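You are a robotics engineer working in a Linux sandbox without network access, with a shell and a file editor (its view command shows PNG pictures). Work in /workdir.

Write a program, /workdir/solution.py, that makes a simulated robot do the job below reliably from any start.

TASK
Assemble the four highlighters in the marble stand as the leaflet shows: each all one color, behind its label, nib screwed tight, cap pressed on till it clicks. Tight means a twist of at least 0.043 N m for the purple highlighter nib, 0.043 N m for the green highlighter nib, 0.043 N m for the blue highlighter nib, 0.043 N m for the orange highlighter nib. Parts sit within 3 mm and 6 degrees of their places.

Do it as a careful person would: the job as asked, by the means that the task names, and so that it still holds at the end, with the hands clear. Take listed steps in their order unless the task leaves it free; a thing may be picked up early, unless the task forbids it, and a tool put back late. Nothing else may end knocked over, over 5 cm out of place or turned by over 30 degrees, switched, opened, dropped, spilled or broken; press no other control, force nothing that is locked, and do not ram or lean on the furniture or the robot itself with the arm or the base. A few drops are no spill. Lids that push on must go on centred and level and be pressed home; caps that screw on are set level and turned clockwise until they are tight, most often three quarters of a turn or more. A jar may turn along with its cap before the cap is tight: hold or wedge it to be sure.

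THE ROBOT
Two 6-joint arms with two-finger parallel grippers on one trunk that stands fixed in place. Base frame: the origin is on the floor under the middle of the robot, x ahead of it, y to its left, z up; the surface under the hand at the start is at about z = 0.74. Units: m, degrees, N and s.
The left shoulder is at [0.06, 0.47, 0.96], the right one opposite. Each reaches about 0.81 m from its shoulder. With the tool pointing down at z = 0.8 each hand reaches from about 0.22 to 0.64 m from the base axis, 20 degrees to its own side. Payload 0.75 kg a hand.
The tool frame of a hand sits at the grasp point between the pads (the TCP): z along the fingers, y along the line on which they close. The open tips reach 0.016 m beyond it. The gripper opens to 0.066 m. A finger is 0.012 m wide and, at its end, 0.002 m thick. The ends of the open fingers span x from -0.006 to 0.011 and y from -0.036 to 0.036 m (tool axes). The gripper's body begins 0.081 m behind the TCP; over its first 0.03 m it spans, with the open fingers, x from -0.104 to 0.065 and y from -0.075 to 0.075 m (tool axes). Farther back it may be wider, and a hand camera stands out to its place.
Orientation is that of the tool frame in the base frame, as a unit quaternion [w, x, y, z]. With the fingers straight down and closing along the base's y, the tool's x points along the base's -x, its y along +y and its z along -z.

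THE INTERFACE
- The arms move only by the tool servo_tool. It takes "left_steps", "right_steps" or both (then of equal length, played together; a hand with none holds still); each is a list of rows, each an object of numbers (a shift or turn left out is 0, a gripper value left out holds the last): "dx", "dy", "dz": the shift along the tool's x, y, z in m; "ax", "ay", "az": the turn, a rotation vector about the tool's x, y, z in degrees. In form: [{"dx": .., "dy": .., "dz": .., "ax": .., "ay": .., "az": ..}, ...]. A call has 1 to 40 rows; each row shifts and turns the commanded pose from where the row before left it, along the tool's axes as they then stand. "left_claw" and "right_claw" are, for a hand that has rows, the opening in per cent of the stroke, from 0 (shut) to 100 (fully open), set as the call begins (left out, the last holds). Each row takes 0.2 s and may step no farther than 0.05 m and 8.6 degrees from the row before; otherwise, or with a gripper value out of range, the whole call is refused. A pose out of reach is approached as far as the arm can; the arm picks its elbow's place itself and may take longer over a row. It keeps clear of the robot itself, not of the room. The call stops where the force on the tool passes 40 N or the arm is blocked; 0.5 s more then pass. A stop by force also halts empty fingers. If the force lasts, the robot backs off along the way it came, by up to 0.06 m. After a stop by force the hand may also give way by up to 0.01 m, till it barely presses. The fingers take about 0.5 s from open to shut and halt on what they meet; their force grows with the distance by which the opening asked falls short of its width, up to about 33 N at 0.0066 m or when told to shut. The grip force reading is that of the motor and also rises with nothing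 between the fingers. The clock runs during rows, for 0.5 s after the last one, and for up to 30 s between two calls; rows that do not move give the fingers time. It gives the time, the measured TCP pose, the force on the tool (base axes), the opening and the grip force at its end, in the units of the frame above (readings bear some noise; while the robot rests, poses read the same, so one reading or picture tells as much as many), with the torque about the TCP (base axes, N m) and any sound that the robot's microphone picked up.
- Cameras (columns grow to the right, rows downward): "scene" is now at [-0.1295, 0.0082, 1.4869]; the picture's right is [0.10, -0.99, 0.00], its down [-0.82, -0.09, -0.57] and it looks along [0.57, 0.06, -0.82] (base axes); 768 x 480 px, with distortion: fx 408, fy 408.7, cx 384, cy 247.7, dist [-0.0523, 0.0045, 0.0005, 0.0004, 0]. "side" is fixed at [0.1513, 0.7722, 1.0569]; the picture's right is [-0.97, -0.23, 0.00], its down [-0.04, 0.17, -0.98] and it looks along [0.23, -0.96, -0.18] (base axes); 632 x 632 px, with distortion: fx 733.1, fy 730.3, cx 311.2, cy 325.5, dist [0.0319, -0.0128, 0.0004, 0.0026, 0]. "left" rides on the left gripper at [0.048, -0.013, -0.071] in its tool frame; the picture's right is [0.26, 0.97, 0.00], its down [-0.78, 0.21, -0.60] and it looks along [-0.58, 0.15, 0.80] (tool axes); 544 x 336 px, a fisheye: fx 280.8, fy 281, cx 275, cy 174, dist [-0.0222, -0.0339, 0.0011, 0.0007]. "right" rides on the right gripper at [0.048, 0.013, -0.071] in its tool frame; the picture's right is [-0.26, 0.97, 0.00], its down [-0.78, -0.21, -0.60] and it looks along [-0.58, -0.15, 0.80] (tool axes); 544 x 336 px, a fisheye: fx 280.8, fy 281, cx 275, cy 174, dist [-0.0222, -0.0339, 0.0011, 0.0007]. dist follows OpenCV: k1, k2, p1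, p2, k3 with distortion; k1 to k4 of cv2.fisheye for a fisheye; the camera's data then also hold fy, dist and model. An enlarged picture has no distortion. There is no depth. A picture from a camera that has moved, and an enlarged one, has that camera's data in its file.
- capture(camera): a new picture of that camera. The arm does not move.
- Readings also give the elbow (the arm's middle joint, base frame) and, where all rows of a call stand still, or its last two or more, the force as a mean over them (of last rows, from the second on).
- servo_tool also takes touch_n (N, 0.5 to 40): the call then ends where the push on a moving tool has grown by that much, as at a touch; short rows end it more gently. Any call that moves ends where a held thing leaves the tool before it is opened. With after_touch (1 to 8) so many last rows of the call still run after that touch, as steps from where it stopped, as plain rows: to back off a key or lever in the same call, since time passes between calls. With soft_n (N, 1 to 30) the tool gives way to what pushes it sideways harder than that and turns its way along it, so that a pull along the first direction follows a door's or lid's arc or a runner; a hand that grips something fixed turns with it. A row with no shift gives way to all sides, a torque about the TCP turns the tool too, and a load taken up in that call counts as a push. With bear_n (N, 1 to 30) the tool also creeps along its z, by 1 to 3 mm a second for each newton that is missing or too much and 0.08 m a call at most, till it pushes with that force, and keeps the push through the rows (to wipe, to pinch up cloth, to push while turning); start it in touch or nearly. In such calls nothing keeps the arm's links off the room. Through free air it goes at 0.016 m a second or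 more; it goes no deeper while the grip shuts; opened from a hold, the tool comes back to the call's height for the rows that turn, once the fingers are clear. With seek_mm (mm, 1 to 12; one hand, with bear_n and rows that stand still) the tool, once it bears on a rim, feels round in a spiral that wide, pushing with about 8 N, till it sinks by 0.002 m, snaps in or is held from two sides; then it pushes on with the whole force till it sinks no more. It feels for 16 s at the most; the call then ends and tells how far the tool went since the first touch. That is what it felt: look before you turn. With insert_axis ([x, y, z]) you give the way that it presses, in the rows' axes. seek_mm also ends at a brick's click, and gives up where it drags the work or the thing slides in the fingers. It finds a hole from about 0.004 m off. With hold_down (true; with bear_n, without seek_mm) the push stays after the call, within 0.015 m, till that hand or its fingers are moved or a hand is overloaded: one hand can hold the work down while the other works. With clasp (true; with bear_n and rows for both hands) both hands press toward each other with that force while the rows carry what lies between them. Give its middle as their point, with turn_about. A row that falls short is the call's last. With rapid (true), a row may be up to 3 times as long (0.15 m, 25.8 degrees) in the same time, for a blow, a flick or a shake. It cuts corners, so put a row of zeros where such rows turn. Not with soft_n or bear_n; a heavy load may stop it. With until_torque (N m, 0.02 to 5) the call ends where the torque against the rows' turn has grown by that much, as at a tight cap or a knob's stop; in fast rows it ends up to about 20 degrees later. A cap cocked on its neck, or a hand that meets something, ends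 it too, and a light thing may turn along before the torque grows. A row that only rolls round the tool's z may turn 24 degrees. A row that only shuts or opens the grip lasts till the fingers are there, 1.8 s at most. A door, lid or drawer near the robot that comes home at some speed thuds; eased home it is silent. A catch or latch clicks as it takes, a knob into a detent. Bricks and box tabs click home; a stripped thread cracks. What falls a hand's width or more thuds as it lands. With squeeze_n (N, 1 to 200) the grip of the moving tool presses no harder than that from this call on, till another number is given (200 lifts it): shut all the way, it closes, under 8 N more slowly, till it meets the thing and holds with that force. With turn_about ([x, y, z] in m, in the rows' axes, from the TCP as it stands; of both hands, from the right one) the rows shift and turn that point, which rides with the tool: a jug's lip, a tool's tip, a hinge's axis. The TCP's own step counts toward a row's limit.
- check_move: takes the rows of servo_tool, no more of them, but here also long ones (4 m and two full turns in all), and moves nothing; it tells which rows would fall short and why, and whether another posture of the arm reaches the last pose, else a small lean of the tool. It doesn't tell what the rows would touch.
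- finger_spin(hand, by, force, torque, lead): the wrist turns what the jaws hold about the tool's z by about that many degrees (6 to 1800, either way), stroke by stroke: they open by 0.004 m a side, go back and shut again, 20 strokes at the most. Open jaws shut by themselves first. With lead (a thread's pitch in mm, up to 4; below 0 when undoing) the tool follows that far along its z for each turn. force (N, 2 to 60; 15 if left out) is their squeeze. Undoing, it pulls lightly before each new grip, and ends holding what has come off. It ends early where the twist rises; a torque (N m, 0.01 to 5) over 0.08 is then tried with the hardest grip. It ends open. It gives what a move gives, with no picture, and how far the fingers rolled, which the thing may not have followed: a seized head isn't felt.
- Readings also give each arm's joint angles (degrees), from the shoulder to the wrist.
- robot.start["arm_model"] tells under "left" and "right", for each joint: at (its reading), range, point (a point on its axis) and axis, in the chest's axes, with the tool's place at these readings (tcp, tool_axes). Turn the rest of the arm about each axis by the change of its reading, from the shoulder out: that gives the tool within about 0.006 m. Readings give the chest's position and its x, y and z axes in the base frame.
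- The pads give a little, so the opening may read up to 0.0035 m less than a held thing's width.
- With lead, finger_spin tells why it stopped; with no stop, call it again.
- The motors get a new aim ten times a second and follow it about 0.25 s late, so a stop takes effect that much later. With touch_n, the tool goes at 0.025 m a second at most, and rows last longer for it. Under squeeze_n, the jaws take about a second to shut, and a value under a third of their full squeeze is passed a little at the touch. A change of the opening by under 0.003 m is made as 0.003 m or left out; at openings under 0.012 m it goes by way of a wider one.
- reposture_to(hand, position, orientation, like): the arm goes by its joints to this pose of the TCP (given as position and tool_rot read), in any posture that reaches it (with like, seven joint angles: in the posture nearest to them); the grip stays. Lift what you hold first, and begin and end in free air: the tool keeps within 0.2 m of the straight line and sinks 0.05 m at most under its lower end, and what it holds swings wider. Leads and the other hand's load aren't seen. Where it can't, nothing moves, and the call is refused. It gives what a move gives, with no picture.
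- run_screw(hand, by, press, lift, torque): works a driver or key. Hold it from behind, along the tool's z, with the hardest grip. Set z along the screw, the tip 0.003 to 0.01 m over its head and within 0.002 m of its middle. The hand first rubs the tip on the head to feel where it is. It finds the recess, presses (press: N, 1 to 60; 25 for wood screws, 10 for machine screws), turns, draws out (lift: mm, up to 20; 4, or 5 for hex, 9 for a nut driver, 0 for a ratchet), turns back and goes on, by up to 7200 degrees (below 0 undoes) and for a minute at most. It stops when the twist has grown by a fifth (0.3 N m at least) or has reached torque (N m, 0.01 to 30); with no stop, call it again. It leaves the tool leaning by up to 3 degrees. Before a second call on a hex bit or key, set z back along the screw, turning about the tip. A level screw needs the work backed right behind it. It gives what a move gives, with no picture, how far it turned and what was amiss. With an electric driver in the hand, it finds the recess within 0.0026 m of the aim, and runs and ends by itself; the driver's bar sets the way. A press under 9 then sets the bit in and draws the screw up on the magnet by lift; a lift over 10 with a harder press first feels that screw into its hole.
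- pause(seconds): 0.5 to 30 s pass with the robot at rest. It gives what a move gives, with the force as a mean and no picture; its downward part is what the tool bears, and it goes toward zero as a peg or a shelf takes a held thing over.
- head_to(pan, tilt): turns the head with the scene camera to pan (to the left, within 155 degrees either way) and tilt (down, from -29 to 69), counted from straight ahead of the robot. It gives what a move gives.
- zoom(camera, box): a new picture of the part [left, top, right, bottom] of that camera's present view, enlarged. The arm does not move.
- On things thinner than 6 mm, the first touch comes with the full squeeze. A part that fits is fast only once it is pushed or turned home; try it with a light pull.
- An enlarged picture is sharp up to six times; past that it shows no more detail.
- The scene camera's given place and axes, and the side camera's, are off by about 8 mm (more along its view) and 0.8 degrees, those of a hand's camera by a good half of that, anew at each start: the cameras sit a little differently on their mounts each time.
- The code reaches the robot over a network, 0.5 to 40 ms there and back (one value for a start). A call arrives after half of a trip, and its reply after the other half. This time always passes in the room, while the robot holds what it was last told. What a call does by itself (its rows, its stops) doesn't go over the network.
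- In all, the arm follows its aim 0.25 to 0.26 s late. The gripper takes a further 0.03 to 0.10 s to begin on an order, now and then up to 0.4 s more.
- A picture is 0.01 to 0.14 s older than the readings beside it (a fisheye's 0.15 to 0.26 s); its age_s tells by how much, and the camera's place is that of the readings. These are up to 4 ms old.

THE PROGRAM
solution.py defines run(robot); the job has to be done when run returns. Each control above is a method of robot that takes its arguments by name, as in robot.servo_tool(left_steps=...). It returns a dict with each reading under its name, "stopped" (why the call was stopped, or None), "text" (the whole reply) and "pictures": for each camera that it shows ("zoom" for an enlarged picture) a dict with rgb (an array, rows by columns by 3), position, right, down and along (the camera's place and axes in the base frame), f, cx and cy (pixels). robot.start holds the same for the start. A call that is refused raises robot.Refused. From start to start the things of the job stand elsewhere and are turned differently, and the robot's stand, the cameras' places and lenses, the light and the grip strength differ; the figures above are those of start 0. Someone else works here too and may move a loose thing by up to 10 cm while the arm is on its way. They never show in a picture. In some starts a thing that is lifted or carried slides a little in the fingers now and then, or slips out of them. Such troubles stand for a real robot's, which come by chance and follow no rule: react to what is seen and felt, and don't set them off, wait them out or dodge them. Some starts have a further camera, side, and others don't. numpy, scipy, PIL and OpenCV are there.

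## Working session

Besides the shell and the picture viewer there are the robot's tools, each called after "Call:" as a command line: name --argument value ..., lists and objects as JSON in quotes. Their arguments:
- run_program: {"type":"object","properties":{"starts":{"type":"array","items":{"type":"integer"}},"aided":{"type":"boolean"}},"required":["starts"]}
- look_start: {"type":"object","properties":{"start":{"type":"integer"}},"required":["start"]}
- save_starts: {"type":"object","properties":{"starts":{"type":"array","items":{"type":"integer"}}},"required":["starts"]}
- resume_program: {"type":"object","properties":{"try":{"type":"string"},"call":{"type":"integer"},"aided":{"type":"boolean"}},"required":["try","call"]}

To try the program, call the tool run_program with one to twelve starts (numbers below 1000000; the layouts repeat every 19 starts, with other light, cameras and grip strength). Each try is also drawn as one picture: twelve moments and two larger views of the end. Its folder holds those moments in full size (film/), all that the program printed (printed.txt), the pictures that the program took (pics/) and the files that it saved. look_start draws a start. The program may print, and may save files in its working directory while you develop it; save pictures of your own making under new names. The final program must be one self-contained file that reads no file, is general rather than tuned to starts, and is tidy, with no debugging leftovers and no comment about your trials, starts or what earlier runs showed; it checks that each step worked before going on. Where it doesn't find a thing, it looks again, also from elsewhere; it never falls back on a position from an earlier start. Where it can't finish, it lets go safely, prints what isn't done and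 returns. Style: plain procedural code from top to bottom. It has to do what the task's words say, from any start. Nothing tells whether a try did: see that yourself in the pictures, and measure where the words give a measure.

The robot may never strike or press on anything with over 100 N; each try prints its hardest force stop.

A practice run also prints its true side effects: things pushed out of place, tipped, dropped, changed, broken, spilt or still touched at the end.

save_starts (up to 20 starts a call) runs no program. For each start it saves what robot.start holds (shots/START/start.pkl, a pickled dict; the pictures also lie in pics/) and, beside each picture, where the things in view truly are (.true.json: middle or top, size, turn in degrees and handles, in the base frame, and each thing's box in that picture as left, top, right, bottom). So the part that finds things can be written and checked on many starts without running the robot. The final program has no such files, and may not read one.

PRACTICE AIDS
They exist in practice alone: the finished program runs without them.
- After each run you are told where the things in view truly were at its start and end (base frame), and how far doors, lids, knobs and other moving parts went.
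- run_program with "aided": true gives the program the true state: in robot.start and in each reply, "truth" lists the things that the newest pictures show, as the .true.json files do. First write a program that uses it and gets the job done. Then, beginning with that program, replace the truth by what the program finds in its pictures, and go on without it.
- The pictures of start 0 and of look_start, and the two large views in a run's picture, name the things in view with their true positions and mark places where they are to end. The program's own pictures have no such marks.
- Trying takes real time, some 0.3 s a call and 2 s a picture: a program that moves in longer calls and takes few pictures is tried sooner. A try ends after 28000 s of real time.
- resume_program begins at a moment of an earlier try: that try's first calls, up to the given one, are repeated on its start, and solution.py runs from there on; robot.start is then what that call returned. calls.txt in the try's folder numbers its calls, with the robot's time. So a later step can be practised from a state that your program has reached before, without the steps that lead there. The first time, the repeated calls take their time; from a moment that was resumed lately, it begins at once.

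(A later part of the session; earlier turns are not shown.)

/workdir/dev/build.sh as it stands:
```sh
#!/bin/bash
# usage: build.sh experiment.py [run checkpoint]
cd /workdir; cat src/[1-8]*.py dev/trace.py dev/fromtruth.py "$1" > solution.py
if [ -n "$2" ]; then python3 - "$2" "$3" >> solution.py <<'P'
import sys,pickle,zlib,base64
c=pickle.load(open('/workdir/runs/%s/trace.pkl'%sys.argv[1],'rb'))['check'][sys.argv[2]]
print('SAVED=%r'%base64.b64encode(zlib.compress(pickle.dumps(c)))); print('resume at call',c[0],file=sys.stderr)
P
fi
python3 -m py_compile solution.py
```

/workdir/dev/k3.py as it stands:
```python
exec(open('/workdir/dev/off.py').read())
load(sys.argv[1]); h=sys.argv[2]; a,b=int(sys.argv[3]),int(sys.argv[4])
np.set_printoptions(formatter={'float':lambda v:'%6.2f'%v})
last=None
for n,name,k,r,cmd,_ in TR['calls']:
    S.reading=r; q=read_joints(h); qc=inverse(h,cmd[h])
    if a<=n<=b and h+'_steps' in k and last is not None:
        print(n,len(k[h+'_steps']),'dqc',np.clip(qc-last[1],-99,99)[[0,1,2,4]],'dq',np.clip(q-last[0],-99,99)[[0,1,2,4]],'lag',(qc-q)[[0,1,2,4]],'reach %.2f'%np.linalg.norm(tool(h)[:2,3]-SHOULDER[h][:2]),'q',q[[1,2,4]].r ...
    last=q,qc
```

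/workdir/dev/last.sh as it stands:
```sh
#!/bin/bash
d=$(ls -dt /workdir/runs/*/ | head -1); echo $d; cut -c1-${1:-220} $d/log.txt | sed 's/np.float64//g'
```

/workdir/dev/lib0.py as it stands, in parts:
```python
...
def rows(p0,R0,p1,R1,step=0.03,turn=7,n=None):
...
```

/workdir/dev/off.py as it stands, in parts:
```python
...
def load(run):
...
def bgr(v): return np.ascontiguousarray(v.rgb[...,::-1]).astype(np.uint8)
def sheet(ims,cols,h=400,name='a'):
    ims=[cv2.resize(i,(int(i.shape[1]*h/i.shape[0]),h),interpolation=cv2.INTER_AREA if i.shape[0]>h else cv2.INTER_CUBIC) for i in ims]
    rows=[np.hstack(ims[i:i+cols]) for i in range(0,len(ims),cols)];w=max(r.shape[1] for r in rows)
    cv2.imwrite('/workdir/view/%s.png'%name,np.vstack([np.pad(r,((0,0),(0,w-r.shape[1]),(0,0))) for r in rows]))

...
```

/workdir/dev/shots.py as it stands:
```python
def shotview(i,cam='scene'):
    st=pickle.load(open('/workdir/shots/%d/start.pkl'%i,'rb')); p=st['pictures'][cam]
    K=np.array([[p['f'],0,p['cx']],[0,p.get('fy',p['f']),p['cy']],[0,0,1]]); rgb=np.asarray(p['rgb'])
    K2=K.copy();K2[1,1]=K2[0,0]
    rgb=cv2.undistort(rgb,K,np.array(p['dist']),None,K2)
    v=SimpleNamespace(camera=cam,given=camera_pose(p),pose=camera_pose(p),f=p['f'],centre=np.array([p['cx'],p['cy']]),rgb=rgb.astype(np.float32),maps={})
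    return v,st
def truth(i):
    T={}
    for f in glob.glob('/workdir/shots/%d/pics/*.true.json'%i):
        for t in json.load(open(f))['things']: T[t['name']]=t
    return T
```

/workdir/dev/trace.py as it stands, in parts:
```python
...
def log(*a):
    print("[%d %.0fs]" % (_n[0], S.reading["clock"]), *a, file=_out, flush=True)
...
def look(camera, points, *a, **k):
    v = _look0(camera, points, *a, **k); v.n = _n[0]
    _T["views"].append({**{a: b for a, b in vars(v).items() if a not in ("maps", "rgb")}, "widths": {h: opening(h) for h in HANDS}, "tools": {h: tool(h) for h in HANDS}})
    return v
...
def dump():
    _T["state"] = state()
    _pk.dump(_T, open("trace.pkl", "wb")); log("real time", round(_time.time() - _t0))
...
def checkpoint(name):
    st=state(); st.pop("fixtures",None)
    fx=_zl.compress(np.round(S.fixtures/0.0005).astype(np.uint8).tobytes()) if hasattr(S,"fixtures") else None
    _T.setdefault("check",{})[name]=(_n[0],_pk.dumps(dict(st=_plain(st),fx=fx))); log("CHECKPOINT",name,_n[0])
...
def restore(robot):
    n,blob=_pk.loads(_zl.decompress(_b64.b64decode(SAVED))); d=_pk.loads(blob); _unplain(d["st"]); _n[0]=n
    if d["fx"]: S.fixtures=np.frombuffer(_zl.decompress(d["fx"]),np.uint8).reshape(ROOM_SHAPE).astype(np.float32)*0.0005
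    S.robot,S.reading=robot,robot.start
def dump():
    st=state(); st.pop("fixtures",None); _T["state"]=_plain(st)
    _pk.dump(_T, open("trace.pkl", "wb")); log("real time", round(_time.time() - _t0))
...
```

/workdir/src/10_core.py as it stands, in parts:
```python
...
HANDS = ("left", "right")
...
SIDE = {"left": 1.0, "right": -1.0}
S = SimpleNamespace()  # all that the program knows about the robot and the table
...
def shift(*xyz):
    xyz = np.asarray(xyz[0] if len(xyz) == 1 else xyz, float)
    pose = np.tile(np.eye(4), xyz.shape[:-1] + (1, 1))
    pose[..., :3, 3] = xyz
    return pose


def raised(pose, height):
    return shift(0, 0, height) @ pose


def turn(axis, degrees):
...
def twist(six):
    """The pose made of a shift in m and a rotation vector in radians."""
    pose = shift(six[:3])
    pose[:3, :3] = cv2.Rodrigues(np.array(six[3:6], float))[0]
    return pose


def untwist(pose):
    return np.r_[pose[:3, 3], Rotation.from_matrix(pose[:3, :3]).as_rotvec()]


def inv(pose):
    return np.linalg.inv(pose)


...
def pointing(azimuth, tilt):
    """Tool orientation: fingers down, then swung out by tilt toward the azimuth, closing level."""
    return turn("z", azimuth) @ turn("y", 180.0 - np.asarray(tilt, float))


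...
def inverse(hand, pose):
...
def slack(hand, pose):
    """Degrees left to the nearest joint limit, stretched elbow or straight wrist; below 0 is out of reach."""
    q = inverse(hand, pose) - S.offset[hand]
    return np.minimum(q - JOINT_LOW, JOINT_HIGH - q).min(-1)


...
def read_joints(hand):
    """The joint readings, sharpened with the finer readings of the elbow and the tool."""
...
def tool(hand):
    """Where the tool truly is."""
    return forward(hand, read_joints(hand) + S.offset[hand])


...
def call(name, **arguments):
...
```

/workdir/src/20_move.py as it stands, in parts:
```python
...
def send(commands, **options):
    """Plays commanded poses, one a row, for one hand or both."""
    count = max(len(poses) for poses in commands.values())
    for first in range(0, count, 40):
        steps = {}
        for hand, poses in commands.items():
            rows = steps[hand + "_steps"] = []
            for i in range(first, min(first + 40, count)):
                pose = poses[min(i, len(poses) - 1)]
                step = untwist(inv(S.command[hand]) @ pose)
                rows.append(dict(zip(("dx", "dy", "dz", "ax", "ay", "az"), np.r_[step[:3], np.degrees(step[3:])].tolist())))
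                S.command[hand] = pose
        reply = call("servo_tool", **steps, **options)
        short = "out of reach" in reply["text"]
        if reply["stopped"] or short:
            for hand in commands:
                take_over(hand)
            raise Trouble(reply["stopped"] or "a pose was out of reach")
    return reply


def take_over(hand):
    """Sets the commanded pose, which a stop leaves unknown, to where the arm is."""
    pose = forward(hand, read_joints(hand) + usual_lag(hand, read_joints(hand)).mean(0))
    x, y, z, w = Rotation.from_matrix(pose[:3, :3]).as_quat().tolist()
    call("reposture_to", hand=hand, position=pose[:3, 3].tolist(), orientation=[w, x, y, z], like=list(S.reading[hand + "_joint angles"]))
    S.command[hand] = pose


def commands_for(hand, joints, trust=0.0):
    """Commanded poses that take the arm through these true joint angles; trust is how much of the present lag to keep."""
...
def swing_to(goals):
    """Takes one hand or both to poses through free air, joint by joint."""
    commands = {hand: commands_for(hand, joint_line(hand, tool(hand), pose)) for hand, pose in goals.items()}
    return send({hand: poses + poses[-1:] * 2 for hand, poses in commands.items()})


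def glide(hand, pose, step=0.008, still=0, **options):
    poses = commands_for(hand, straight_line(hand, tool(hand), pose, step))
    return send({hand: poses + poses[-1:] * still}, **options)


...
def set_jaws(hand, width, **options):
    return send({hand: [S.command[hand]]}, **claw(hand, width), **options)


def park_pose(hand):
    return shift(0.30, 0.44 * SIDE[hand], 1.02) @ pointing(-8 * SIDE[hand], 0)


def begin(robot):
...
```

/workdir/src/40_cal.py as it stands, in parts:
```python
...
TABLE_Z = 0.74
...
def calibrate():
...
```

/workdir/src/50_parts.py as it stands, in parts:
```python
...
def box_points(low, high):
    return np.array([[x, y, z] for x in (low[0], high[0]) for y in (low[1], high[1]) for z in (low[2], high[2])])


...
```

```bash
cd /workdir; python3 dev/k3.py 018_start0 right 178 345 | awk '$2>20' | cut -c1-8,74-170; python3 - <<'E'
import pickle
T=pickle.load(open('/workdir/runs/018_start0/trace.pkl','rb'))
for c in T['calls'][1:4]: print(c[0],c[1],str(c[2])[:300])
E
sed -n 180,186p runs/018_start0/calls.txt; ls runs/018_start0
```

```text
184 28 d lag [ -0.04  -0.34  -0.90   0.39] reach 0.58 q [ 50.00  51.00  77.00]
188 25 d lag [  0.20   0.16  -1.52   1.02] reach 0.57 q [ 48.00  55.00  74.00]
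191 25 d lag [ -0.07  -0.17  -1.19   0.53] reach 0.58 q [ 50.00  51.00  77.00]
195 25 d lag [  0.13  -0.30  -0.69   0.25] reach 0.57 q [ 49.00  54.00  75.00]
198 25 d lag [ -0.12  -0.07  -1.57   0.77] reach 0.57 q [ 50.00  52.00  77.00]
202 25 d lag [  0.24  -0.22  -0.89   0.47] reach 0.57 q [ 48.00  54.00  75.00]
205 25 d lag [ -0.13  -0.70  -0.38  -0.08] reach 0.58 q [ 51.00  51.00  78.00]
209 25 d lag [  0.17  -0.39  -0.67   0.11] reach 0.57 q [ 49.00  54.00  75.00]
212 25 d lag [ -0.02  -0.37  -1.00   0.37] reach 0.58 q [ 50.00  51.00  77.00]
216 25 d lag [  0.27  -0.21  -0.77   0.34] reach 0.57 q [ 49.00  54.00  74.00]
219 25 d lag [  0.11  -0.77  -0.21  -0.39] reach 0.58 q [ 51.00  50.00  78.00]
223 25 d lag [  0.16  -0.57  -0.17  -0.30] reach 0.57 q [ 49.00  54.00  75.00]
226 25 d lag [  0.07  -0.51  -0.67   0.12] reach 0.58 q [ 51.00  51.00  77.00]
239 25 d lag [ -0.07  -0.52  -0.72   0.16] reach 0.58 q [ 51.00  51.00  77.00]
252 25 d lag [ -0.10  -0.55  -0.60   0.00] reach 0.58 q [ 51.00  51.00  78.00]
265 25 d lag [  0.14  -0.75  -0.31  -0.29] reach 0.58 q [ 51.00  51.00  78.00]
278 25 d lag [  0.03  -0.36  -1.04   0.21] reach 0.57 q [ 50.00  51.00  77.00]
291 25 d lag [ -0.06  -0.83  -0.13  -0.36] reach 0.58 q [ 51.00  50.00  78.00]
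304 25 d lag [ -0.01  -0.82  -0.06  -0.77] reach 0.57 q [ 51.00  50.00  78.00]
317 25 d lag [ -0.03  -0.94  -0.05  -0.73] reach 0.57 q [ 51.00  50.00  78.00]
330 25 d lag [ -0.12  -1.05   0.18  -0.56] reach 0.58 q [ 51.00  50.00  78.00]
343 25 d lag [  0.05  -1.18   0.37  -0.84] reach 0.58 q [ 51.00  50.00  78.00]
181 servo_tool {'right_steps': [{'dx': -0.006800606542581411, 'dy': -0.0017046724954344339, 'dz': -0.020218988118471448, 'ax': 1.4322627368193173, 'ay': -1.7669372825263696, 'az': 5.675313291635333}, {'dx': 0.0045678246933470446, 'dy': 4.0532565827866573e-05, 'dz': 0.015496702760959824, 'ax': 1.6316155186292296, '
183 servo_tool {'right_steps': [{'dx': 0.0, 'dy': 0.0, 'dz': 0.0, 'ax': -9.208566210641082e-16, 'ay': -4.860757303412211e-16, 'az': -3.078501329985633e-17}], 'right_claw': 45.3857791225416}
184 servo_tool {'right_steps': [{'dx': -0.002849320348591644, 'dy': 0.0017433687063647119, 'dz': -0.017019216265199977, 'ax': -3.251765976009758, 'ay': -0.04034478202782249, 'az': -5.922404172450695}, {'dx': -0.0001030227242316828, 'dy': -0.00020284453506491662, 'dz': 0.00012387135337266209, 'ax': -1.5174019676241
180 239.6 s servo_tool
181 243.6 s servo_tool
182 243.6 s capture
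183 244.5 s servo_tool
184 250.7 s servo_tool
185 250.7 s capture
186 251.4 s servo_tool
calls.txt
film
film.png
log.txt
pics
printed.txt
solution.py
trace.pkl
```

```bash
cd /workdir; cat > dev/e8.py <<'E'
def main(robot):
    restore(robot); h='right'; S.held[h]=None
    P=raised(tool(h),.05)
    def probe(tag):
        for d in (0,1):
            glide(h,raised(P,.03)); glide(h,P,still=2); log(tag,(inverse(h,S.command[h])-read_joints(h)).round(2))
    probe('drifted'); take_over(h); probe('synced')
    def swings(n,rnd):
        for i in range(n):
            A=[shift(P[:3,3])@turn('z',-a)@shift(-P[:3,3])@P for a in list(range(0,144,6))+list(range(144,-1,-6))]
            A=[shift(np.random.normal(0,1e-4,3))@a for a in A] if rnd else A
            send({h:commands_for(h,inverse(h,np.array(A)))})
    P=shift(P[:3,3])@pointing(214,15); swing_to({h:P}); take_over(h); probe('start')
    swings(5,0); probe('after swings'); take_over(h); probe('synced')
    for i in range(10): set_jaws(h,0.01); set_jaws(h,.03)
    probe('after jaws')
E
dev/build.sh dev/e8.py 018_start0 s15
```

```text
resume at call 345
```

Call:
resume_program --try "018_start0" --call 345

```text
start 0: the program ran to its end; ended at 628 s after 58 calls; force stops 0; side effects: none; picture: runs/020_start0/film.png
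truly, at the start (base frame, m): marble desk stand middle [0.507, -0.034, 0.758], turned -101.0 degrees; purple highlighter barrel middle [0.335, -0.151, 0.783], turned 5.0 degrees; purple ink cartridge middle [0.384, 0.018, 0.782], turned -90.0 degrees; green highlighter barrel middle [0.506, 0.211, 0.783], turned -115.0 degrees; green ink cartridge middle [0.384, -0.066, 0.782], turned -90.0 degrees; blue highlighter barrel middle [0.524, 0.107, 0.783], turned 180.0 degrees; blue ink cartridge middle [0.385, 0.06, 0.782], turned -90.0 degrees; orange highlighter barrel middle [0.346, 0.162, 0.783], turned -140.0 degrees; orange ink cartridge middle [0.384, -0.024, 0.782], turned -90.0 degrees; purple highlighter nib middle [0.457, -0.187, 0.761], turned -85.0 degrees; purple barrel cap middle [0.581, -0.304, 0.764], turned -99.0 degrees; green highlighter nib middle [0.407, -0.22, 0.749], turned -67.0 degrees; green barrel cap middle [0.302, -0.271, 0.764], turned -105.0 degrees; blue highlighter nib middle [0.397, -0.135, 0.761], turned -108.0 degrees; blue barrel cap middle [0.404, -0.304, 0.764], turned -53.0 degrees; orange highlighter nib middle [0.461, -0.257, 0.761], turned -91.0 degrees
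truly, at the end (base frame, m): marble desk stand middle [0.507, -0.034, 0.758], turned -101.0 degrees; purple highlighter barrel middle [0.535, 0.04, 0.791], turned 79.0 degrees; green highlighter barrel middle [0.506, 0.211, 0.783], turned -115.0 degrees; green ink cartridge middle [0.385, -0.066, 0.782], turned -90.0 degrees; blue highlighter barrel middle [0.524, 0.107, 0.783], turned 180.0 degrees; blue ink cartridge middle [0.384, 0.06, 0.782], turned -90.0 degrees; orange highlighter barrel middle [0.506, -0.113, 0.791], turned -101.0 degrees; purple highlighter nib middle [0.457, -0.187, 0.761], turned -85.0 degrees; purple barrel cap middle [0.581, -0.304, 0.764], turned -99.0 degrees; green highlighter nib middle [0.407, -0.22, 0.749], turned -67.0 degrees; green barrel cap middle [0.302, -0.271, 0.764], turned -105.0 degrees; blue highlighter nib middle [0.397, -0.135, 0.761], turned -108.0 degrees; blue barrel cap middle [0.404, -0.304, 0.764], turned -53.0 degrees; orange highlighter nib middle [0.506, -0.113, 0.847], turned -123.0 degrees; orange barrel cap middle [0.522, -0.263, 0.764], turned -101.0 degrees; cartridge holder middle [0.384, -0.003, 0.753], turned -90.0 degrees
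```

```bash
cd /workdir; dev/last.sh 300
```

```text
/workdir/runs/020_start0/
[347 505s] drifted [-0.02 -4.17  2.87  0.79 -2.32 -1.05]
[349 509s] drifted [ 0.19 -4.13  2.62  0.73 -2.09 -0.89]
[352 512s] synced [ 0.09 -2.75 -0.13  0.25 -0.21  0.06]
[354 515s] synced [ 0.19 -2.67  0.18  0.34 -0.45 -0.08]
[358 525s] start [-0.09  0.96 -6.84 -0.19  3.35  0.16]
[360 529s] start [-0.16  2.71 -6.89  0.35  3.53  0.36]
[372 588s] after swings [ 0.28  0.41 -2.5  -0.28  1.06  0.06]
[374 592s] after swings [ 0.24  0.55 -2.74 -0.28  1.55  0.24]
[377 597s] synced [-0.14  0.03 -1.77  0.03  0.53  0.06]
[379 601s] synced [-0.1   0.55 -2.76  0.04  1.34 -0.13]
[401 624s] after jaws [ 0.08  0.33 -2.37 -0.05  1.05  0.06]
[403 628s] after jaws [-0.1   1.99 -5.56 -0.12  2.64 -0.05]
[403 628s] real time 69
```

```bash
cd /workdir; cat > dev/e8.py <<'E'
def main(robot):
    restore(robot); h='right'; S.held[h]=None
    glide(h,raised(tool(h),.05))
    P=shift(.40,-.22,.92)@pointing(140,15); swing_to({h:P}); take_over(h)
    def probe(tag):
        P=tool(h)
        for d in (0,1):
            glide(h,raised(P,.03)); glide(h,P,still=2); log(tag,(inverse(h,S.command[h])-read_joints(h)).round(2))
    probe('start')
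    st=twist([.00004,.00024,0,0,0,np.radians(.04)]); A=[S.command[h]]
    for i in range(160): A.append(A[-1]@st)
    send({h:A[1:]}); probe('tiny rows'); take_over(h); swing_to({h:P}); probe('synced')
    for i in range(5):
        for R in (range(0,-144,-6),range(-144,1,6)):
            A=[shift(P[:3,3])@turn('z',70+a)@shift(-P[:3,3])@P for a in R]
            send({h:commands_for(h,inverse(h,np.array(A)))})
    swing_to({h:P}); probe('after swings'); take_over(h); probe('synced')
    for i in range(10): set_jaws(h,0.01); set_jaws(h,.03)
    probe('after jaws'); take_over(h)
    for i in range(12): send({h:[raised(S.command[h],.025)@turn('z',7)]}); send({h:[raised(S.command[h],-.025)@turn('z',-7)]})
    probe('after hops')
E
dev/build.sh dev/e8.py 018_start0 s15
```

```text
resume at call 345
```

Call:
resume_program --try "018_start0" --call 345

```text
start 0: the program ran to its end; ended at 682 s after 94 calls; force stops 0; side effects: none; picture: runs/021_start0/film.png
truly, at the start (base frame, m): marble desk stand middle [0.507, -0.034, 0.758], turned -101.0 degrees; purple highlighter barrel middle [0.335, -0.151, 0.783], turned 5.0 degrees; purple ink cartridge middle [0.384, 0.018, 0.782], turned -90.0 degrees; green highlighter barrel middle [0.506, 0.211, 0.783], turned -115.0 degrees; green ink cartridge middle [0.384, -0.066, 0.782], turned -90.0 degrees; blue highlighter barrel middle [0.524, 0.107, 0.783], turned 180.0 degrees; blue ink cartridge middle [0.385, 0.06, 0.782], turned -90.0 degrees; orange highlighter barrel middle [0.346, 0.162, 0.783], turned -140.0 degrees; orange ink cartridge middle [0.384, -0.024, 0.782], turned -90.0 degrees; purple highlighter nib middle [0.457, -0.187, 0.761], turned -85.0 degrees; purple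 barrel cap middle [0.581, -0.304, 0.764], turned -99.0 degrees; green highlighter nib middle [0.407, -0.22, 0.749], turned -67.0 degrees; green barrel cap middle [0.302, -0.271, 0.764], turned -105.0 degrees; blue highlighter nib middle [0.397, -0.135, 0.761], turned -108.0 degrees; blue barrel cap middle [0.404, -0.304, 0.764], turned -53.0 degrees; orange highlighter nib middle [0.461, -0.257, 0.761], turned -91.0 degrees
truly, at the end (base frame, m): marble desk stand middle [0.507, -0.034, 0.758], turned -101.0 degrees; purple highlighter barrel middle [0.535, 0.04, 0.791], turned 79.0 degrees; purple ink cartridge middle [0.572, 0.016, 0.745], turned 1.0 degrees; green highlighter barrel middle [0.506, 0.211, 0.783], turned -115.0 degrees; green ink cartridge middle [0.385, -0.066, 0.782], turned -90.0 degrees; blue highlighter barrel middle [0.524, 0.107, 0.783], turned 180.0 degrees; blue ink cartridge middle [0.384, 0.06, 0.782], turned -90.0 degrees; orange highlighter barrel middle [0.506, -0.113, 0.791], turned -101.0 degrees; purple highlighter nib middle [0.457, -0.187, 0.761], turned -85.0 degrees; purple barrel cap middle [0.581, -0.304, 0.764], turned -99.0 degrees; green highlighter nib middle [0.407, -0.22, 0.749], turned -67.0 degrees; green barrel cap middle [0.302, -0.271, 0.764], turned -105.0 degrees; blue highlighter nib middle [0.397, -0.135, 0.761], turned -108.0 degrees; blue barrel cap middle [0.404, -0.304, 0.764], turned -53.0 degrees; orange highlighter nib middle [0.506, -0.113, 0.847], turned -123.0 degrees; orange barrel cap middle [0.522, -0.263, 0.764], turned -101.0 degrees
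```

```bash
cd /workdir; dev/last.sh 300
```

```text
/workdir/runs/021_start0/
[350 509s] start [ 0.02 -0.37  0.3   0.52 -0.3  -0.37]
[352 512s] start [ 0.12 -0.36  0.25  0.18 -0.25 -0.1 ]
[358 549s] tiny rows [-0.86 -0.97  1.41  0.29 -0.51 -1.13]
[360 552s] tiny rows [-1.06 -1.01  1.59  0.27 -0.75 -1.02]
[364 557s] synced [ 0.1  -0.53  0.54  0.4  -0.55 -0.46]
[366 560s] synced [-0.04  0.   -0.24  0.26 -0.11  0.15]
[379 623s] after swings [ 0.07 -0.4   0.56  0.55 -0.83 -0.45]
[381 626s] after swings [ 0.   -0.51  0.29 -0.   -0.71  0.19]
[384 630s] synced [-0.19 -0.19  0.09  0.58 -0.2  -0.55]
[386 633s] synced [-0.15 -0.29  0.24  0.31 -0.27 -0.23]
[408 654s] after jaws [-0.2  -0.18  0.07  0.62 -0.23 -0.08]
[410 657s] after jaws [-0.13 -0.4  -0.01  0.24 -0.08 -0.09]
[437 679s] after hops [ 0.06 -0.43  0.32  0.39 -0.44 -0.54]
[439 682s] after hops [-0.15 -0.17  0.05  0.2  -0.26  0.07]
[439 682s] real time 87
```

```bash
cd /workdir; python3 - <<'E'
s=open('src/20_move.py').read()
old=s[s.index("                pose = poses[min(i, len(poses) - 1)]"):s.index("        reply = call(\"servo_tool\"")]
new='''                step = untwist(inv(S.command[hand]) @ poses[min(i, len(poses) - 1)])
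                row = np.r_[step[:3].round(4), np.degrees(step[3:]).round(2)]  # the robot takes shifts to 0.1 mm
                rows.append(dict(zip(("dx", "dy", "dz", "ax", "ay", "az"), row.tolist())))
                S.command[hand] = S.command[hand] @ twist(np.r_[row[:3], np.radians(row[3:])])
'''
open('src/20_move.py','w').write(s.replace(old,new))
exec(open('/workdir/dev/off.py').read()); exec(open('/workdir/dev/shots.py').read())
load('019_start0')
for h in HANDS:
  for y,z,t,az in [(.33,1.05,0,75),(.33,1.05,0,90),(.20,1.05,0,90),(.20,1.03,5,90),(.1,1.03,10,90),(.1,1.0,10,75),(.0,1.0,15,90),(.15,1.02,5,75)]:
    P=shift(.40,SIDE[h]*y,z)@pointing(-az*SIDE[h],t); print(h,y,z,t,az,slack(h,P).round(1),inverse(h,P).round())
ims=[bgr(shotview(i)[0])[60:400,100:700] for i in range(0,19,1)]
sheet(ims[:12],3,350)
E
```

```text
left 0.33 1.05 0 75 32.0 [-22.   2.  90.  -0.  88.  53.]
left 0.33 1.05 0 90 32.0 [-22.   2.  90.  -0.  88.  68.]
left 0.2 1.05 0 90 27.5 [-38.  15.  72.  -0.  93.  52.]
left 0.2 1.03 5 90 35.4 [-37.  13.  79.  -4.  85.  54.]
left 0.1 1.03 10 90 26.1 [-45.  24.  62.  -7.  86.  45.]
left 0.1 1.0 10 75 33.9 [-45.  23.  70.  -5.  78.  30.]
left 0.0 1.0 15 90 3.6 [-51.  41.  40.  -9.  87.  39.]
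left 0.15 1.02 5 75 35.8 [-42.  19.  73.  -3.  85.  33.]
right 0.33 1.05 0 75 30.8 [ 22.   2.  90.   0.  88. -53.]
right 0.33 1.05 0 90 30.8 [ 22.   2.  90.   0.  88. -68.]
right 0.2 1.05 0 90 26.3 [ 38.  15.  72.   0.  93. -52.]
right 0.2 1.03 5 90 34.2 [ 37.  13.  79.   4.  85. -54.]
right 0.1 1.03 10 90 26.7 [ 45.  24.  62.   7.  86. -45.]
right 0.1 1.0 10 75 34.5 [ 45.  23.  70.   5.  78. -30.]
right 0.0 1.0 15 90 4.3 [ 51.  41.  40.   9.  87. -39.]
right 0.15 1.02 5 75 34.6 [ 42.  19.  73.   3.  85. -33.]
```

View /workdir/view/a.png

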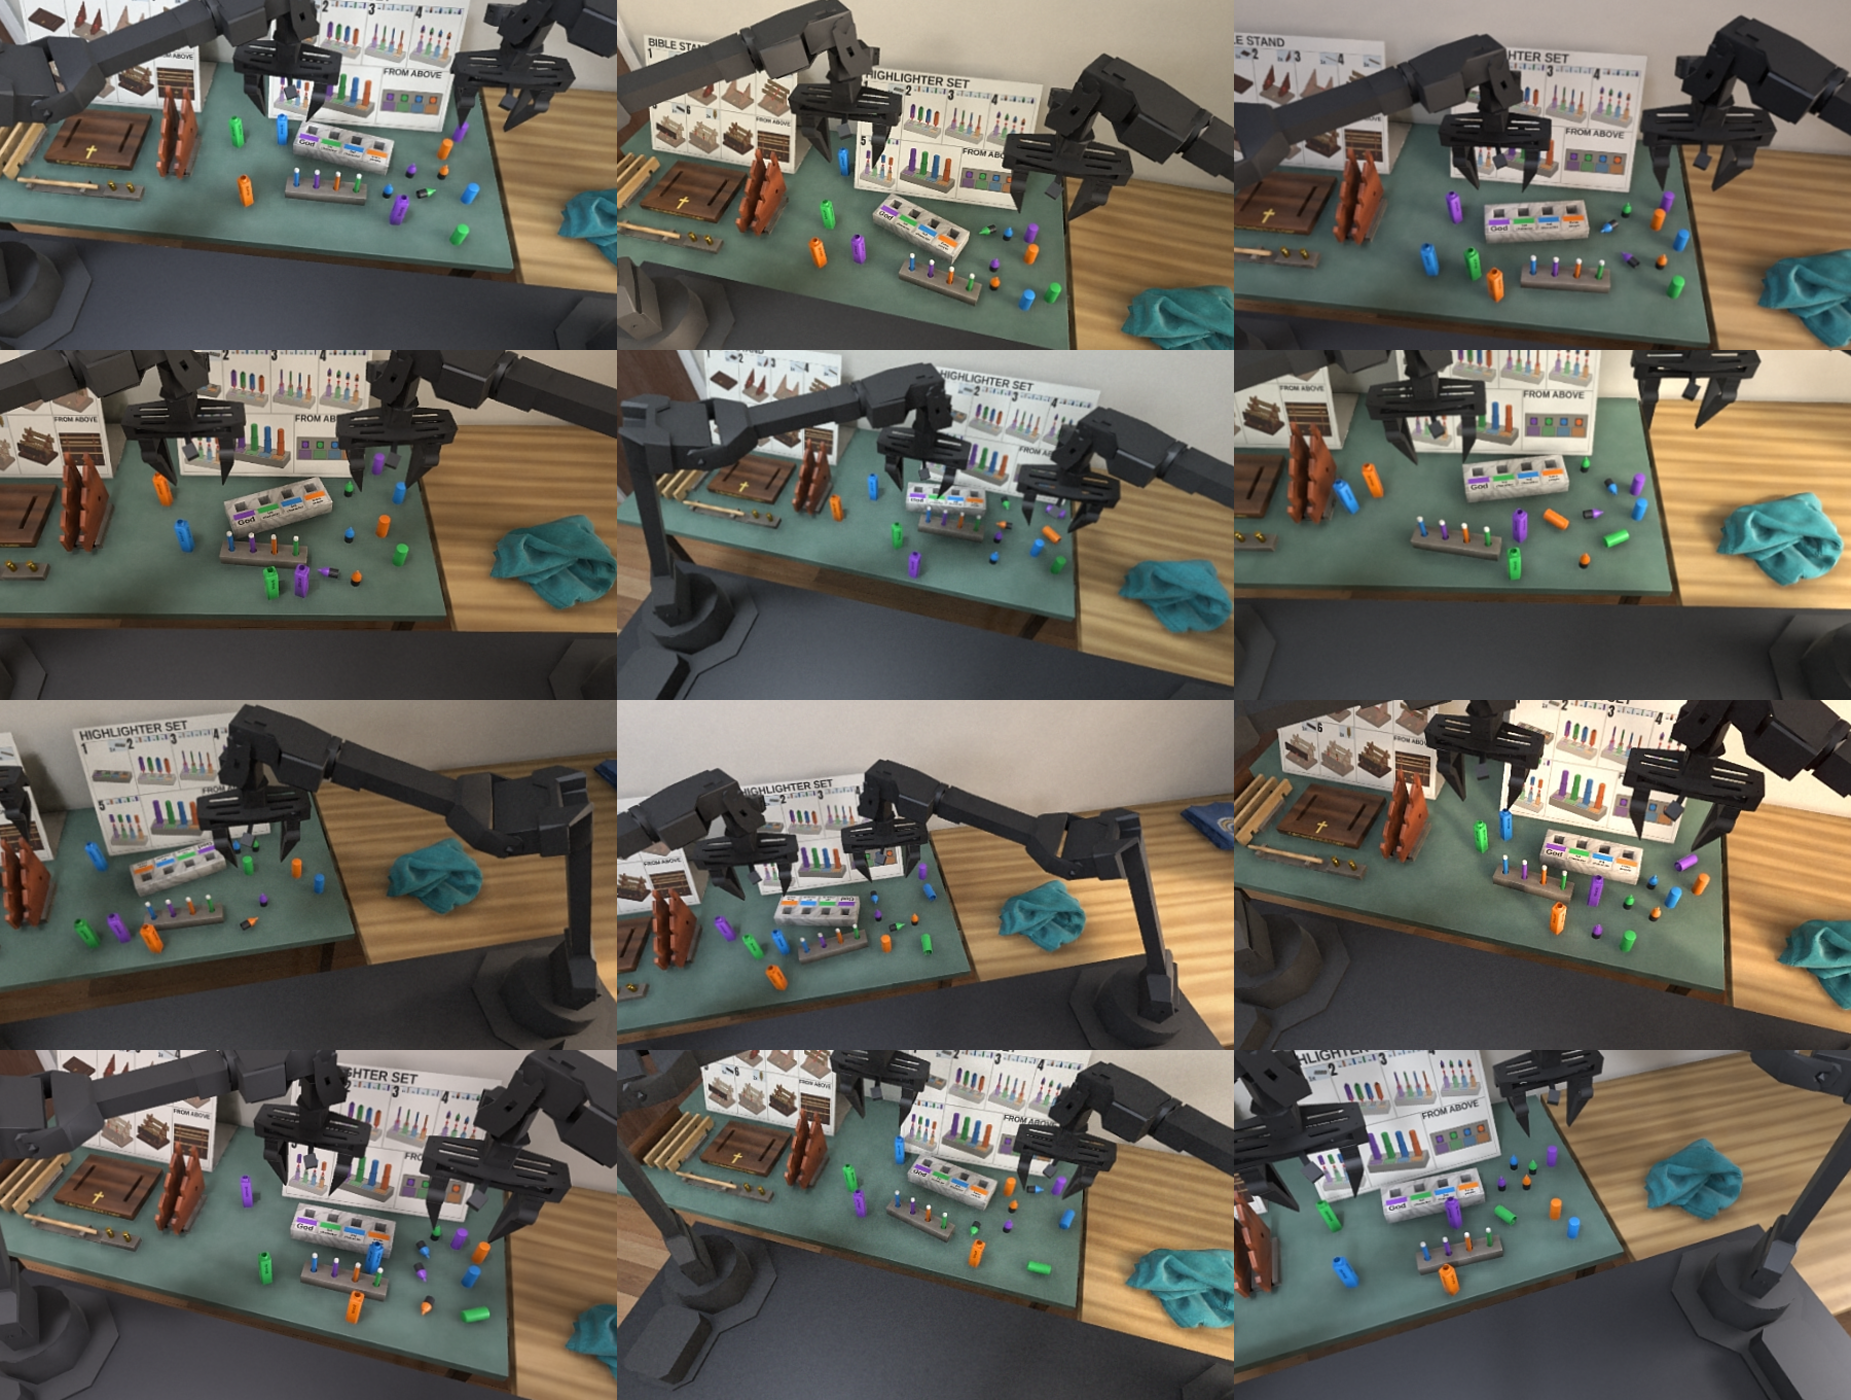

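```bash
cd /workdir; cat > dev/e9.py <<'E'
def survey_views():
    swing_to({hand: park_pose(hand) for hand in HANDS})
    area = lambda y0, y1, z: box_points([0.23, y0, TABLE_Z], [0.64, y1, TABLE_Z + z])
    views = [look("scene", area(y0, y1, 0.05), 0) for y0, y1 in ((-0.42, 0.04), (-0.06, 0.44))]
    for hand in HANDS:
        for y, tilt in ((0.38, 0), (0.24, 3), (0.10, 8)):
            swing_to({hand: shift(0.41, SIDE[hand] * y, 1.03) @ pointing(-80 * SIDE[hand], tilt)})
            views.append(look(hand, area(SIDE[hand] * (y + 0.04), SIDE[hand] * (y - 0.26), 0), 0))
        swing_to({hand: park_pose(hand)})
    return views
def main(robot):
    log(_time.strftime('%X'))
    begin(robot); calibrate()
    _T['keep']['truth']=K={}
    c0=globals()['call']
    def c1(name,**k):
        r=c0(name,**k)
        for t in r.get('truth',[]): K[t['name']]=t
        return r
    globals()['call']=c1
    _T['keep']['views']=[v.n for v in survey_views()]
    checkpoint('cal'); log(_time.strftime('%X'))
E
dev/build.sh dev/e9.py
```

```text
(no output)
```

Call:
run_program --starts '[19,20,21,22]' --aided true

```text
start 19: the program crashed; ended at 0 s after 0 calls; force stops 0; side effects: none; picture: runs/022_start19/film.png
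truly, at the start (base frame, m): marble desk stand middle [0.507, -0.034, 0.758], turned -101.0 degrees; purple highlighter barrel middle [0.335, -0.151, 0.783], turned 5.0 degrees; purple ink cartridge middle [0.384, 0.018, 0.782], turned -90.0 degrees; green highlighter barrel middle [0.505, 0.211, 0.783], turned -115.0 degrees; green ink cartridge middle [0.384, -0.066, 0.782], turned -90.0 degrees; blue highlighter barrel middle [0.524, 0.108, 0.783], turned 180.0 degrees; blue ink cartridge middle [0.385, 0.06, 0.782], turned -90.0 degrees; orange highlighter barrel middle [0.346, 0.162, 0.783], turned -140.0 degrees; orange ink cartridge middle [0.384, -0.024, 0.782], turned -90.0 degrees; purple highlighter nib middle [0.457, -0.186, 0.761], turned -85.0 degrees; purple barrel cap middle [0.581, -0.304, 0.764], turned -99.0 degrees; green highlighter nib middle [0.408, -0.219, 0.749], turned -67.0 degrees; green barrel cap middle [0.302, -0.271, 0.764], turned -105.0 degrees; blue highlighter nib middle [0.397, -0.135, 0.761], turned -108.0 degrees; blue barrel cap middle [0.404, -0.304, 0.764], turned -53.0 degrees; orange highlighter nib middle [0.461, -0.256, 0.761], turned -91.0 degrees
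truly, at the end (base frame, m): marble desk stand middle [0.507, -0.034, 0.758], turned -101.0 degrees; purple highlighter barrel middle [0.335, -0.151, 0.783], turned 5.0 degrees; purple ink cartridge middle [0.384, 0.018, 0.782], turned -90.0 degrees; green highlighter barrel middle [0.505, 0.211, 0.783], turned -115.0 degrees; green ink cartridge middle [0.384, -0.066, 0.782], turned -90.0 degrees; blue highlighter barrel middle [0.524, 0.108, 0.783], turned 180.0 degrees; blue ink cartridge middle [0.385, 0.06, 0.782], turned -90.0 degrees; orange highlighter barrel middle [0.346, 0.162, 0.783], turned -140.0 degrees; orange ink cartridge middle [0.384, -0.024, 0.782], turned -90.0 degrees; purple highlighter nib middle [0.457, -0.186, 0.761], turned -85.0 degrees; purple barrel cap middle [0.581, -0.304, 0.764], turned -99.0 degrees; green highlighter nib middle [0.408, -0.219, 0.749], turned -67.0 degrees; green barrel cap middle [0.302, -0.271, 0.764], turned -105.0 degrees; blue highlighter nib middle [0.397, -0.135, 0.761], turned -108.0 degrees; blue barrel cap middle [0.404, -0.304, 0.764], turned -53.0 degrees; orange highlighter nib middle [0.461, -0.256, 0.761], turned -91.0 degrees
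Traceback (most recent call last):
  File "solution.py", line 967, in run
    try: main(robot)
         ~~~~^^^^^^^
  File "solution.py", line 1034, in main
    log(_time.strftime('%X'))
    ~~~^^^^^^^^^^^^^^^^^^^^^^
  File "solution.py", line 946, in log
    print("[%d %.0fs]" % (_n[0], S.reading["clock"]), *a, file=_out, flush=True)
                                 ^^^^^^^^^
AttributeError: 'types.SimpleNamespace' object has no attribute 'reading'

During handling of the above exception, another exception occurred:

Traceback (most recent call last):
  File "solution.py", line 968, in run
    finally: dump()
             ~~~~^^
  File "solution.py", line 988, in dump
    st=state(); st.pop("fixtures",None); _T["state"]=_plain(st)
  File "solution.py", line 962, in state
    return {a: b for a, b in vars(S).items() if a not in ("robot", "reading", "lens")} | {"lens": {n: {**l, "rgb": np.zeros(l["rgb"].shape[:2] + (0,))} for n, l in S.lens.items()}}
                                                                                                                                                                    ^^^^^^
AttributeError: 'types.SimpleNamespace' object has no attribute 'lens'

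start 20: the program crashed; ended at 0 s after 0 calls; force stops 0; side effects: none; picture: runs/022_start20/film.png
truly, at the start (base frame, m): marble desk stand middle [0.437, 0.107, 0.758], turned -111.0 degrees; purple highlighter barrel middle [0.331, 0.223, 0.783], turned -101.0 degrees; purple ink cartridge middle [0.311, 0.061, 0.782], turned -99.0 degrees; green highlighter barrel middle [0.407, 0.321, 0.783], turned 90.0 degrees; green ink cartridge middle [0.298, -0.022, 0.782], turned -99.0 degrees; blue highlighter barrel middle [0.583, 0.34, 0.783], turned -178.0 degrees; blue ink cartridge middle [0.318, 0.102, 0.782], turned -99.0 degrees; orange highlighter barrel middle [0.302, 0.305, 0.783], turned 62.0 degrees; orange ink cartridge middle [0.305, 0.019, 0.782], turned -99.0 degrees; purple highlighter nib middle [0.374, -0.071, 0.761], turned -100.0 degrees; purple barrel cap middle [0.473, -0.145, 0.764], turned -97.0 degrees; green highlighter nib middle [0.468, -0.046, 0.749], turned 126.0 degrees; green barrel cap middle [0.328, -0.19, 0.764], turned -75.0 degrees; blue highlighter nib middle [0.464, -0.095, 0.761], turned -103.0 degrees; blue barrel cap middle [0.3, -0.139, 0.764], turned -114.0 degrees; orange highlighter nib middle [0.328, -0.075, 0.761], turned -73.0 degrees
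truly, at the end (base frame, m): marble desk stand middle [0.437, 0.107, 0.758], turned -111.0 degrees; purple highlighter barrel middle [0.331, 0.223, 0.783], turned -101.0 degrees; purple ink cartridge middle [0.311, 0.061, 0.782], turned -99.0 degrees; green highlighter barrel middle [0.407, 0.321, 0.783], turned 90.0 degrees; green ink cartridge middle [0.298, -0.022, 0.782], turned -99.0 degrees; blue highlighter barrel middle [0.583, 0.34, 0.783], turned -178.0 degrees; blue ink cartridge middle [0.318, 0.102, 0.782], turned -99.0 degrees; orange highlighter barrel middle [0.302, 0.305, 0.783], turned 62.0 degrees; orange ink cartridge middle [0.305, 0.019, 0.782], turned -99.0 degrees; purple highlighter nib middle [0.374, -0.071, 0.761], turned -100.0 degrees; purple barrel cap middle [0.473, -0.145, 0.764], turned -97.0 degrees; green highlighter nib middle [0.468, -0.046, 0.749], turned 126.0 degrees; green barrel cap middle [0.328, -0.19, 0.764], turned -75.0 degrees; blue highlighter nib middle [0.464, -0.095, 0.761], turned -103.0 degrees; blue barrel cap middle [0.3, -0.139, 0.764], turned -114.0 degrees; orange highlighter nib middle [0.328, -0.075, 0.761], turned -73.0 degrees
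Traceback (most recent call last):
  File "solution.py", line 967, in run
    try: main(robot)
         ~~~~^^^^^^^
  File "solution.py", line 1034, in main
    log(_time.strftime('%X'))
    ~~~^^^^^^^^^^^^^^^^^^^^^^
  File "solution.py", line 946, in log
    print("[%d %.0fs]" % (_n[0], S.reading["clock"]), *a, file=_out, flush=True)
                                 ^^^^^^^^^
AttributeError: 'types.SimpleNamespace' object has no attribute 'reading'

During handling of the above exception, another exception occurred:

Traceback (most recent call last):
  File "solution.py", line 968, in run
    finally: dump()
             ~~~~^^
  File "solution.py", line 988, in dump
    st=state(); st.pop("fixtures",None); _T["state"]=_plain(st)
  File "solution.py", line 962, in state
    return {a: b for a, b in vars(S).items() if a not in ("robot", "reading", "lens")} | {"lens": {n: {**l, "rgb": np.zeros(l["rgb"].shape[:2] + (0,))} for n, l in S.lens.items()}}
                                                                                                                                                                    ^^^^^^
AttributeError: 'types.SimpleNamespace' object has no attribute 'lens'

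start 21: the program crashed; ended at 0 s after 0 calls; force stops 0; side effects: none; picture: runs/022_start21/film.png
truly, at the start (base frame, m): marble desk stand middle [0.478, 0.058, 0.758], turned -80.0 degrees; purple highlighter barrel middle [0.478, 0.233, 0.783], turned -40.0 degrees; purple ink cartridge middle [0.347, 0.009, 0.782], turned -88.0 degrees; green highlighter barrel middle [0.343, 0.167, 0.783], turned -42.0 degrees; green ink cartridge middle [0.35, -0.075, 0.782], turned -88.0 degrees; blue highlighter barrel middle [0.343, 0.251, 0.783], turned -177.0 degrees; blue ink cartridge middle [0.345, 0.051, 0.782], turned -88.0 degrees; orange highlighter barrel middle [0.302, 0.116, 0.783], turned -32.0 degrees; orange ink cartridge middle [0.348, -0.033, 0.782], turned -88.0 degrees; purple highlighter nib middle [0.411, -0.139, 0.749], turned 46.0 degrees; purple barrel cap middle [0.561, -0.225, 0.764], turned -126.0 degrees; green highlighter nib middle [0.533, -0.137, 0.761], turned -97.0 degrees; green barrel cap middle [0.345, -0.22, 0.764], turned -95.0 degrees; blue highlighter nib middle [0.486, -0.098, 0.749], turned 133.0 degrees; blue barrel cap middle [0.458, -0.244, 0.764], turned -110.0 degrees; orange highlighter nib middle [0.405, -0.201, 0.761], turned -69.0 degrees
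truly, at the end (base frame, m): marble desk stand middle [0.478, 0.058, 0.758], turned -80.0 degrees; purple highlighter barrel middle [0.478, 0.233, 0.783], turned -40.0 degrees; purple ink cartridge middle [0.347, 0.009, 0.782], turned -88.0 degrees; green highlighter barrel middle [0.343, 0.167, 0.783], turned -42.0 degrees; green ink cartridge middle [0.35, -0.075, 0.782], turned -88.0 degrees; blue highlighter barrel middle [0.343, 0.251, 0.783], turned -177.0 degrees; blue ink cartridge middle [0.345, 0.051, 0.782], turned -88.0 degrees; orange highlighter barrel middle [0.302, 0.116, 0.783], turned -32.0 degrees; orange ink cartridge middle [0.348, -0.033, 0.782], turned -88.0 degrees; purple highlighter nib middle [0.411, -0.139, 0.749], turned 46.0 degrees; purple barrel cap middle [0.561, -0.225, 0.764], turned -126.0 degrees; green highlighter nib middle [0.533, -0.137, 0.761], turned -97.0 degrees; green barrel cap middle [0.345, -0.22, 0.764], turned -95.0 degrees; blue highlighter nib middle [0.486, -0.098, 0.749], turned 133.0 degrees; blue barrel cap middle [0.458, -0.244, 0.764], turned -110.0 degrees; orange highlighter nib middle [0.405, -0.201, 0.761], turned -69.0 degrees
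Traceback (most recent call last):
  File "solution.py", line 967, in run
    try: main(robot)
         ~~~~^^^^^^^
  File "solution.py", line 1034, in main
    log(_time.strftime('%X'))
    ~~~^^^^^^^^^^^^^^^^^^^^^^
  File "solution.py", line 946, in log
    print("[%d %.0fs]" % (_n[0], S.reading["clock"]), *a, file=_out, flush=True)
                                 ^^^^^^^^^
AttributeError: 'types.SimpleNamespace' object has no attribute 'reading'

During handling of the above exception, another exception occurred:

Traceback (most recent call last):
  File "solution.py", line 968, in run
    finally: dump()
             ~~~~^^
  File "solution.py", line 988, in dump
    st=state(); st.pop("fixtures",None); _T["state"]=_plain(st)
  File "solution.py", line 962, in state
    return {a: b for a, b in vars(S).items() if a not in ("robot", "reading", "lens")} | {"lens": {n: {**l, "rgb": np.zeros(l["rgb"].shape[:2] + (0,))} for n, l in S.lens.items()}}
                                                                                                                                                                    ^^^^^^
AttributeError: 'types.SimpleNamespace' object has no attribute 'lens'

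start 22: the program crashed; ended at 0 s after 0 calls; force stops 0; side effects: none; picture: runs/022_start22/film.png
truly, at the start (base frame, m): marble desk stand middle [0.497, 0.039, 0.758], turned -69.0 degrees; purple highlighter barrel middle [0.3, -0.009, 0.783], turned -20.0 degrees; purple ink cartridge middle [0.378, 0.085, 0.782], turned -95.0 degrees; green highlighter barrel middle [0.295, 0.047, 0.783], turned -68.0 degrees; green ink cartridge middle [0.371, 0.002, 0.782], turned -95.0 degrees; blue highlighter barrel middle [0.401, 0.221, 0.783], turned 168.0 degrees; blue ink cartridge middle [0.381, 0.127, 0.782], turned -95.0 degrees; orange highlighter barrel middle [0.525, 0.286, 0.783], turned -100.0 degrees; orange ink cartridge middle [0.374, 0.044, 0.782], turned -95.0 degrees; purple highlighter nib middle [0.34, -0.06, 0.749], turned 76.0 degrees; purple barrel cap middle [0.624, -0.186, 0.764], turned -88.0 degrees; green highlighter nib middle [0.552, -0.115, 0.761], turned -72.0 degrees; green barrel cap middle [0.371, -0.203, 0.764], turned -65.0 degrees; blue highlighter nib middle [0.425, -0.108, 0.761], turned -124.0 degrees; blue barrel cap middle [0.535, -0.223, 0.764], turned -113.0 degrees; orange highlighter nib middle [0.322, -0.114, 0.761], turned -91.0 degrees
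truly, at the end (base frame, m): marble desk stand middle [0.497, 0.039, 0.758], turned -69.0 degrees; purple highlighter barrel middle [0.3, -0.009, 0.783], turned -20.0 degrees; purple ink cartridge middle [0.378, 0.085, 0.782], turned -95.0 degrees; green highlighter barrel middle [0.295, 0.047, 0.783], turned -68.0 degrees; green ink cartridge middle [0.371, 0.002, 0.782], turned -95.0 degrees; blue highlighter barrel middle [0.401, 0.221, 0.783], turned 168.0 degrees; blue ink cartridge middle [0.381, 0.127, 0.782], turned -95.0 degrees; orange highlighter barrel middle [0.525, 0.286, 0.783], turned -100.0 degrees; orange ink cartridge middle [0.374, 0.044, 0.782], turned -95.0 degrees; purple highlighter nib middle [0.34, -0.06, 0.749], turned 76.0 degrees; purple barrel cap middle [0.624, -0.186, 0.764], turned -88.0 degrees; green highlighter nib middle [0.552, -0.115, 0.761], turned -72.0 degrees; green barrel cap middle [0.371, -0.203, 0.764], turned -65.0 degrees; blue highlighter nib middle [0.425, -0.108, 0.761], turned -124.0 degrees; blue barrel cap middle [0.535, -0.223, 0.764], turned -113.0 degrees; orange highlighter nib middle [0.322, -0.114, 0.761], turned -91.0 degrees
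Traceback (most recent call last):
  File "solution.py", line 967, in run
    try: main(robot)
         ~~~~^^^^^^^
  File "solution.py", line 1034, in main
    log(_time.strftime('%X'))
    ~~~^^^^^^^^^^^^^^^^^^^^^^
  File "solution.py", line 946, in log
    print("[%d %.0fs]" % (_n[0], S.reading["clock"]), *a, file=_out, flush=True)
                                 ^^^^^^^^^
AttributeError: 'types.SimpleNamespace' object has no attribute 'reading'

During handling of the above exception, another exception occurred:

Traceback (most recent call last):
  File "solution.py", line 968, in run
    finally: dump()
             ~~~~^^
  File "solution.py", line 988, in dump
    st=state(); st.pop("fixtures",None); _T["state"]=_plain(st)
  File "solution.py", line 962, in state
    return {a: b for a, b in vars(S).items() if a not in ("robot", "reading", "lens")} | {"lens": {n: {**l, "rgb": np.zeros(l["rgb"].shape[:2] + (0,))} for n, l in S.lens.items()}}
                                                                                                                                                                    ^^^^^^
AttributeError: 'types.SimpleNamespace' object has no attribute 'lens'
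```

```bash
cd /workdir; for d in runs/02[2-5]*; do echo $d; cut -c1-200 $d/log.txt; done
```

```text
runs/022_start19
runs/022_start20
runs/022_start21
runs/022_start22
```

```bash
cd /workdir; rm -rf runs/022_*/pics; python3 - <<'E'
s=open('dev/e9.py').read().replace("    log(_time.strftime('%X'))\n    begin(robot); calibrate()","    begin(robot); log(_time.strftime('%X')); calibrate()")
open('dev/e9.py','w').write(s)
s=open('dev/trace.py').read().replace("    try: main(robot)\n    finally: dump()","    try: main(robot)\n    except Exception:\n        import traceback; traceback.print_exc(file=_out); print('ERROR, see log')\n    finally: dump()")
open('dev/trace.py','w').write(s)
E
dev/build.sh dev/e9.py; python3 -m pyflakes --version
```

```text
python3.13: No module named pyflakes
```

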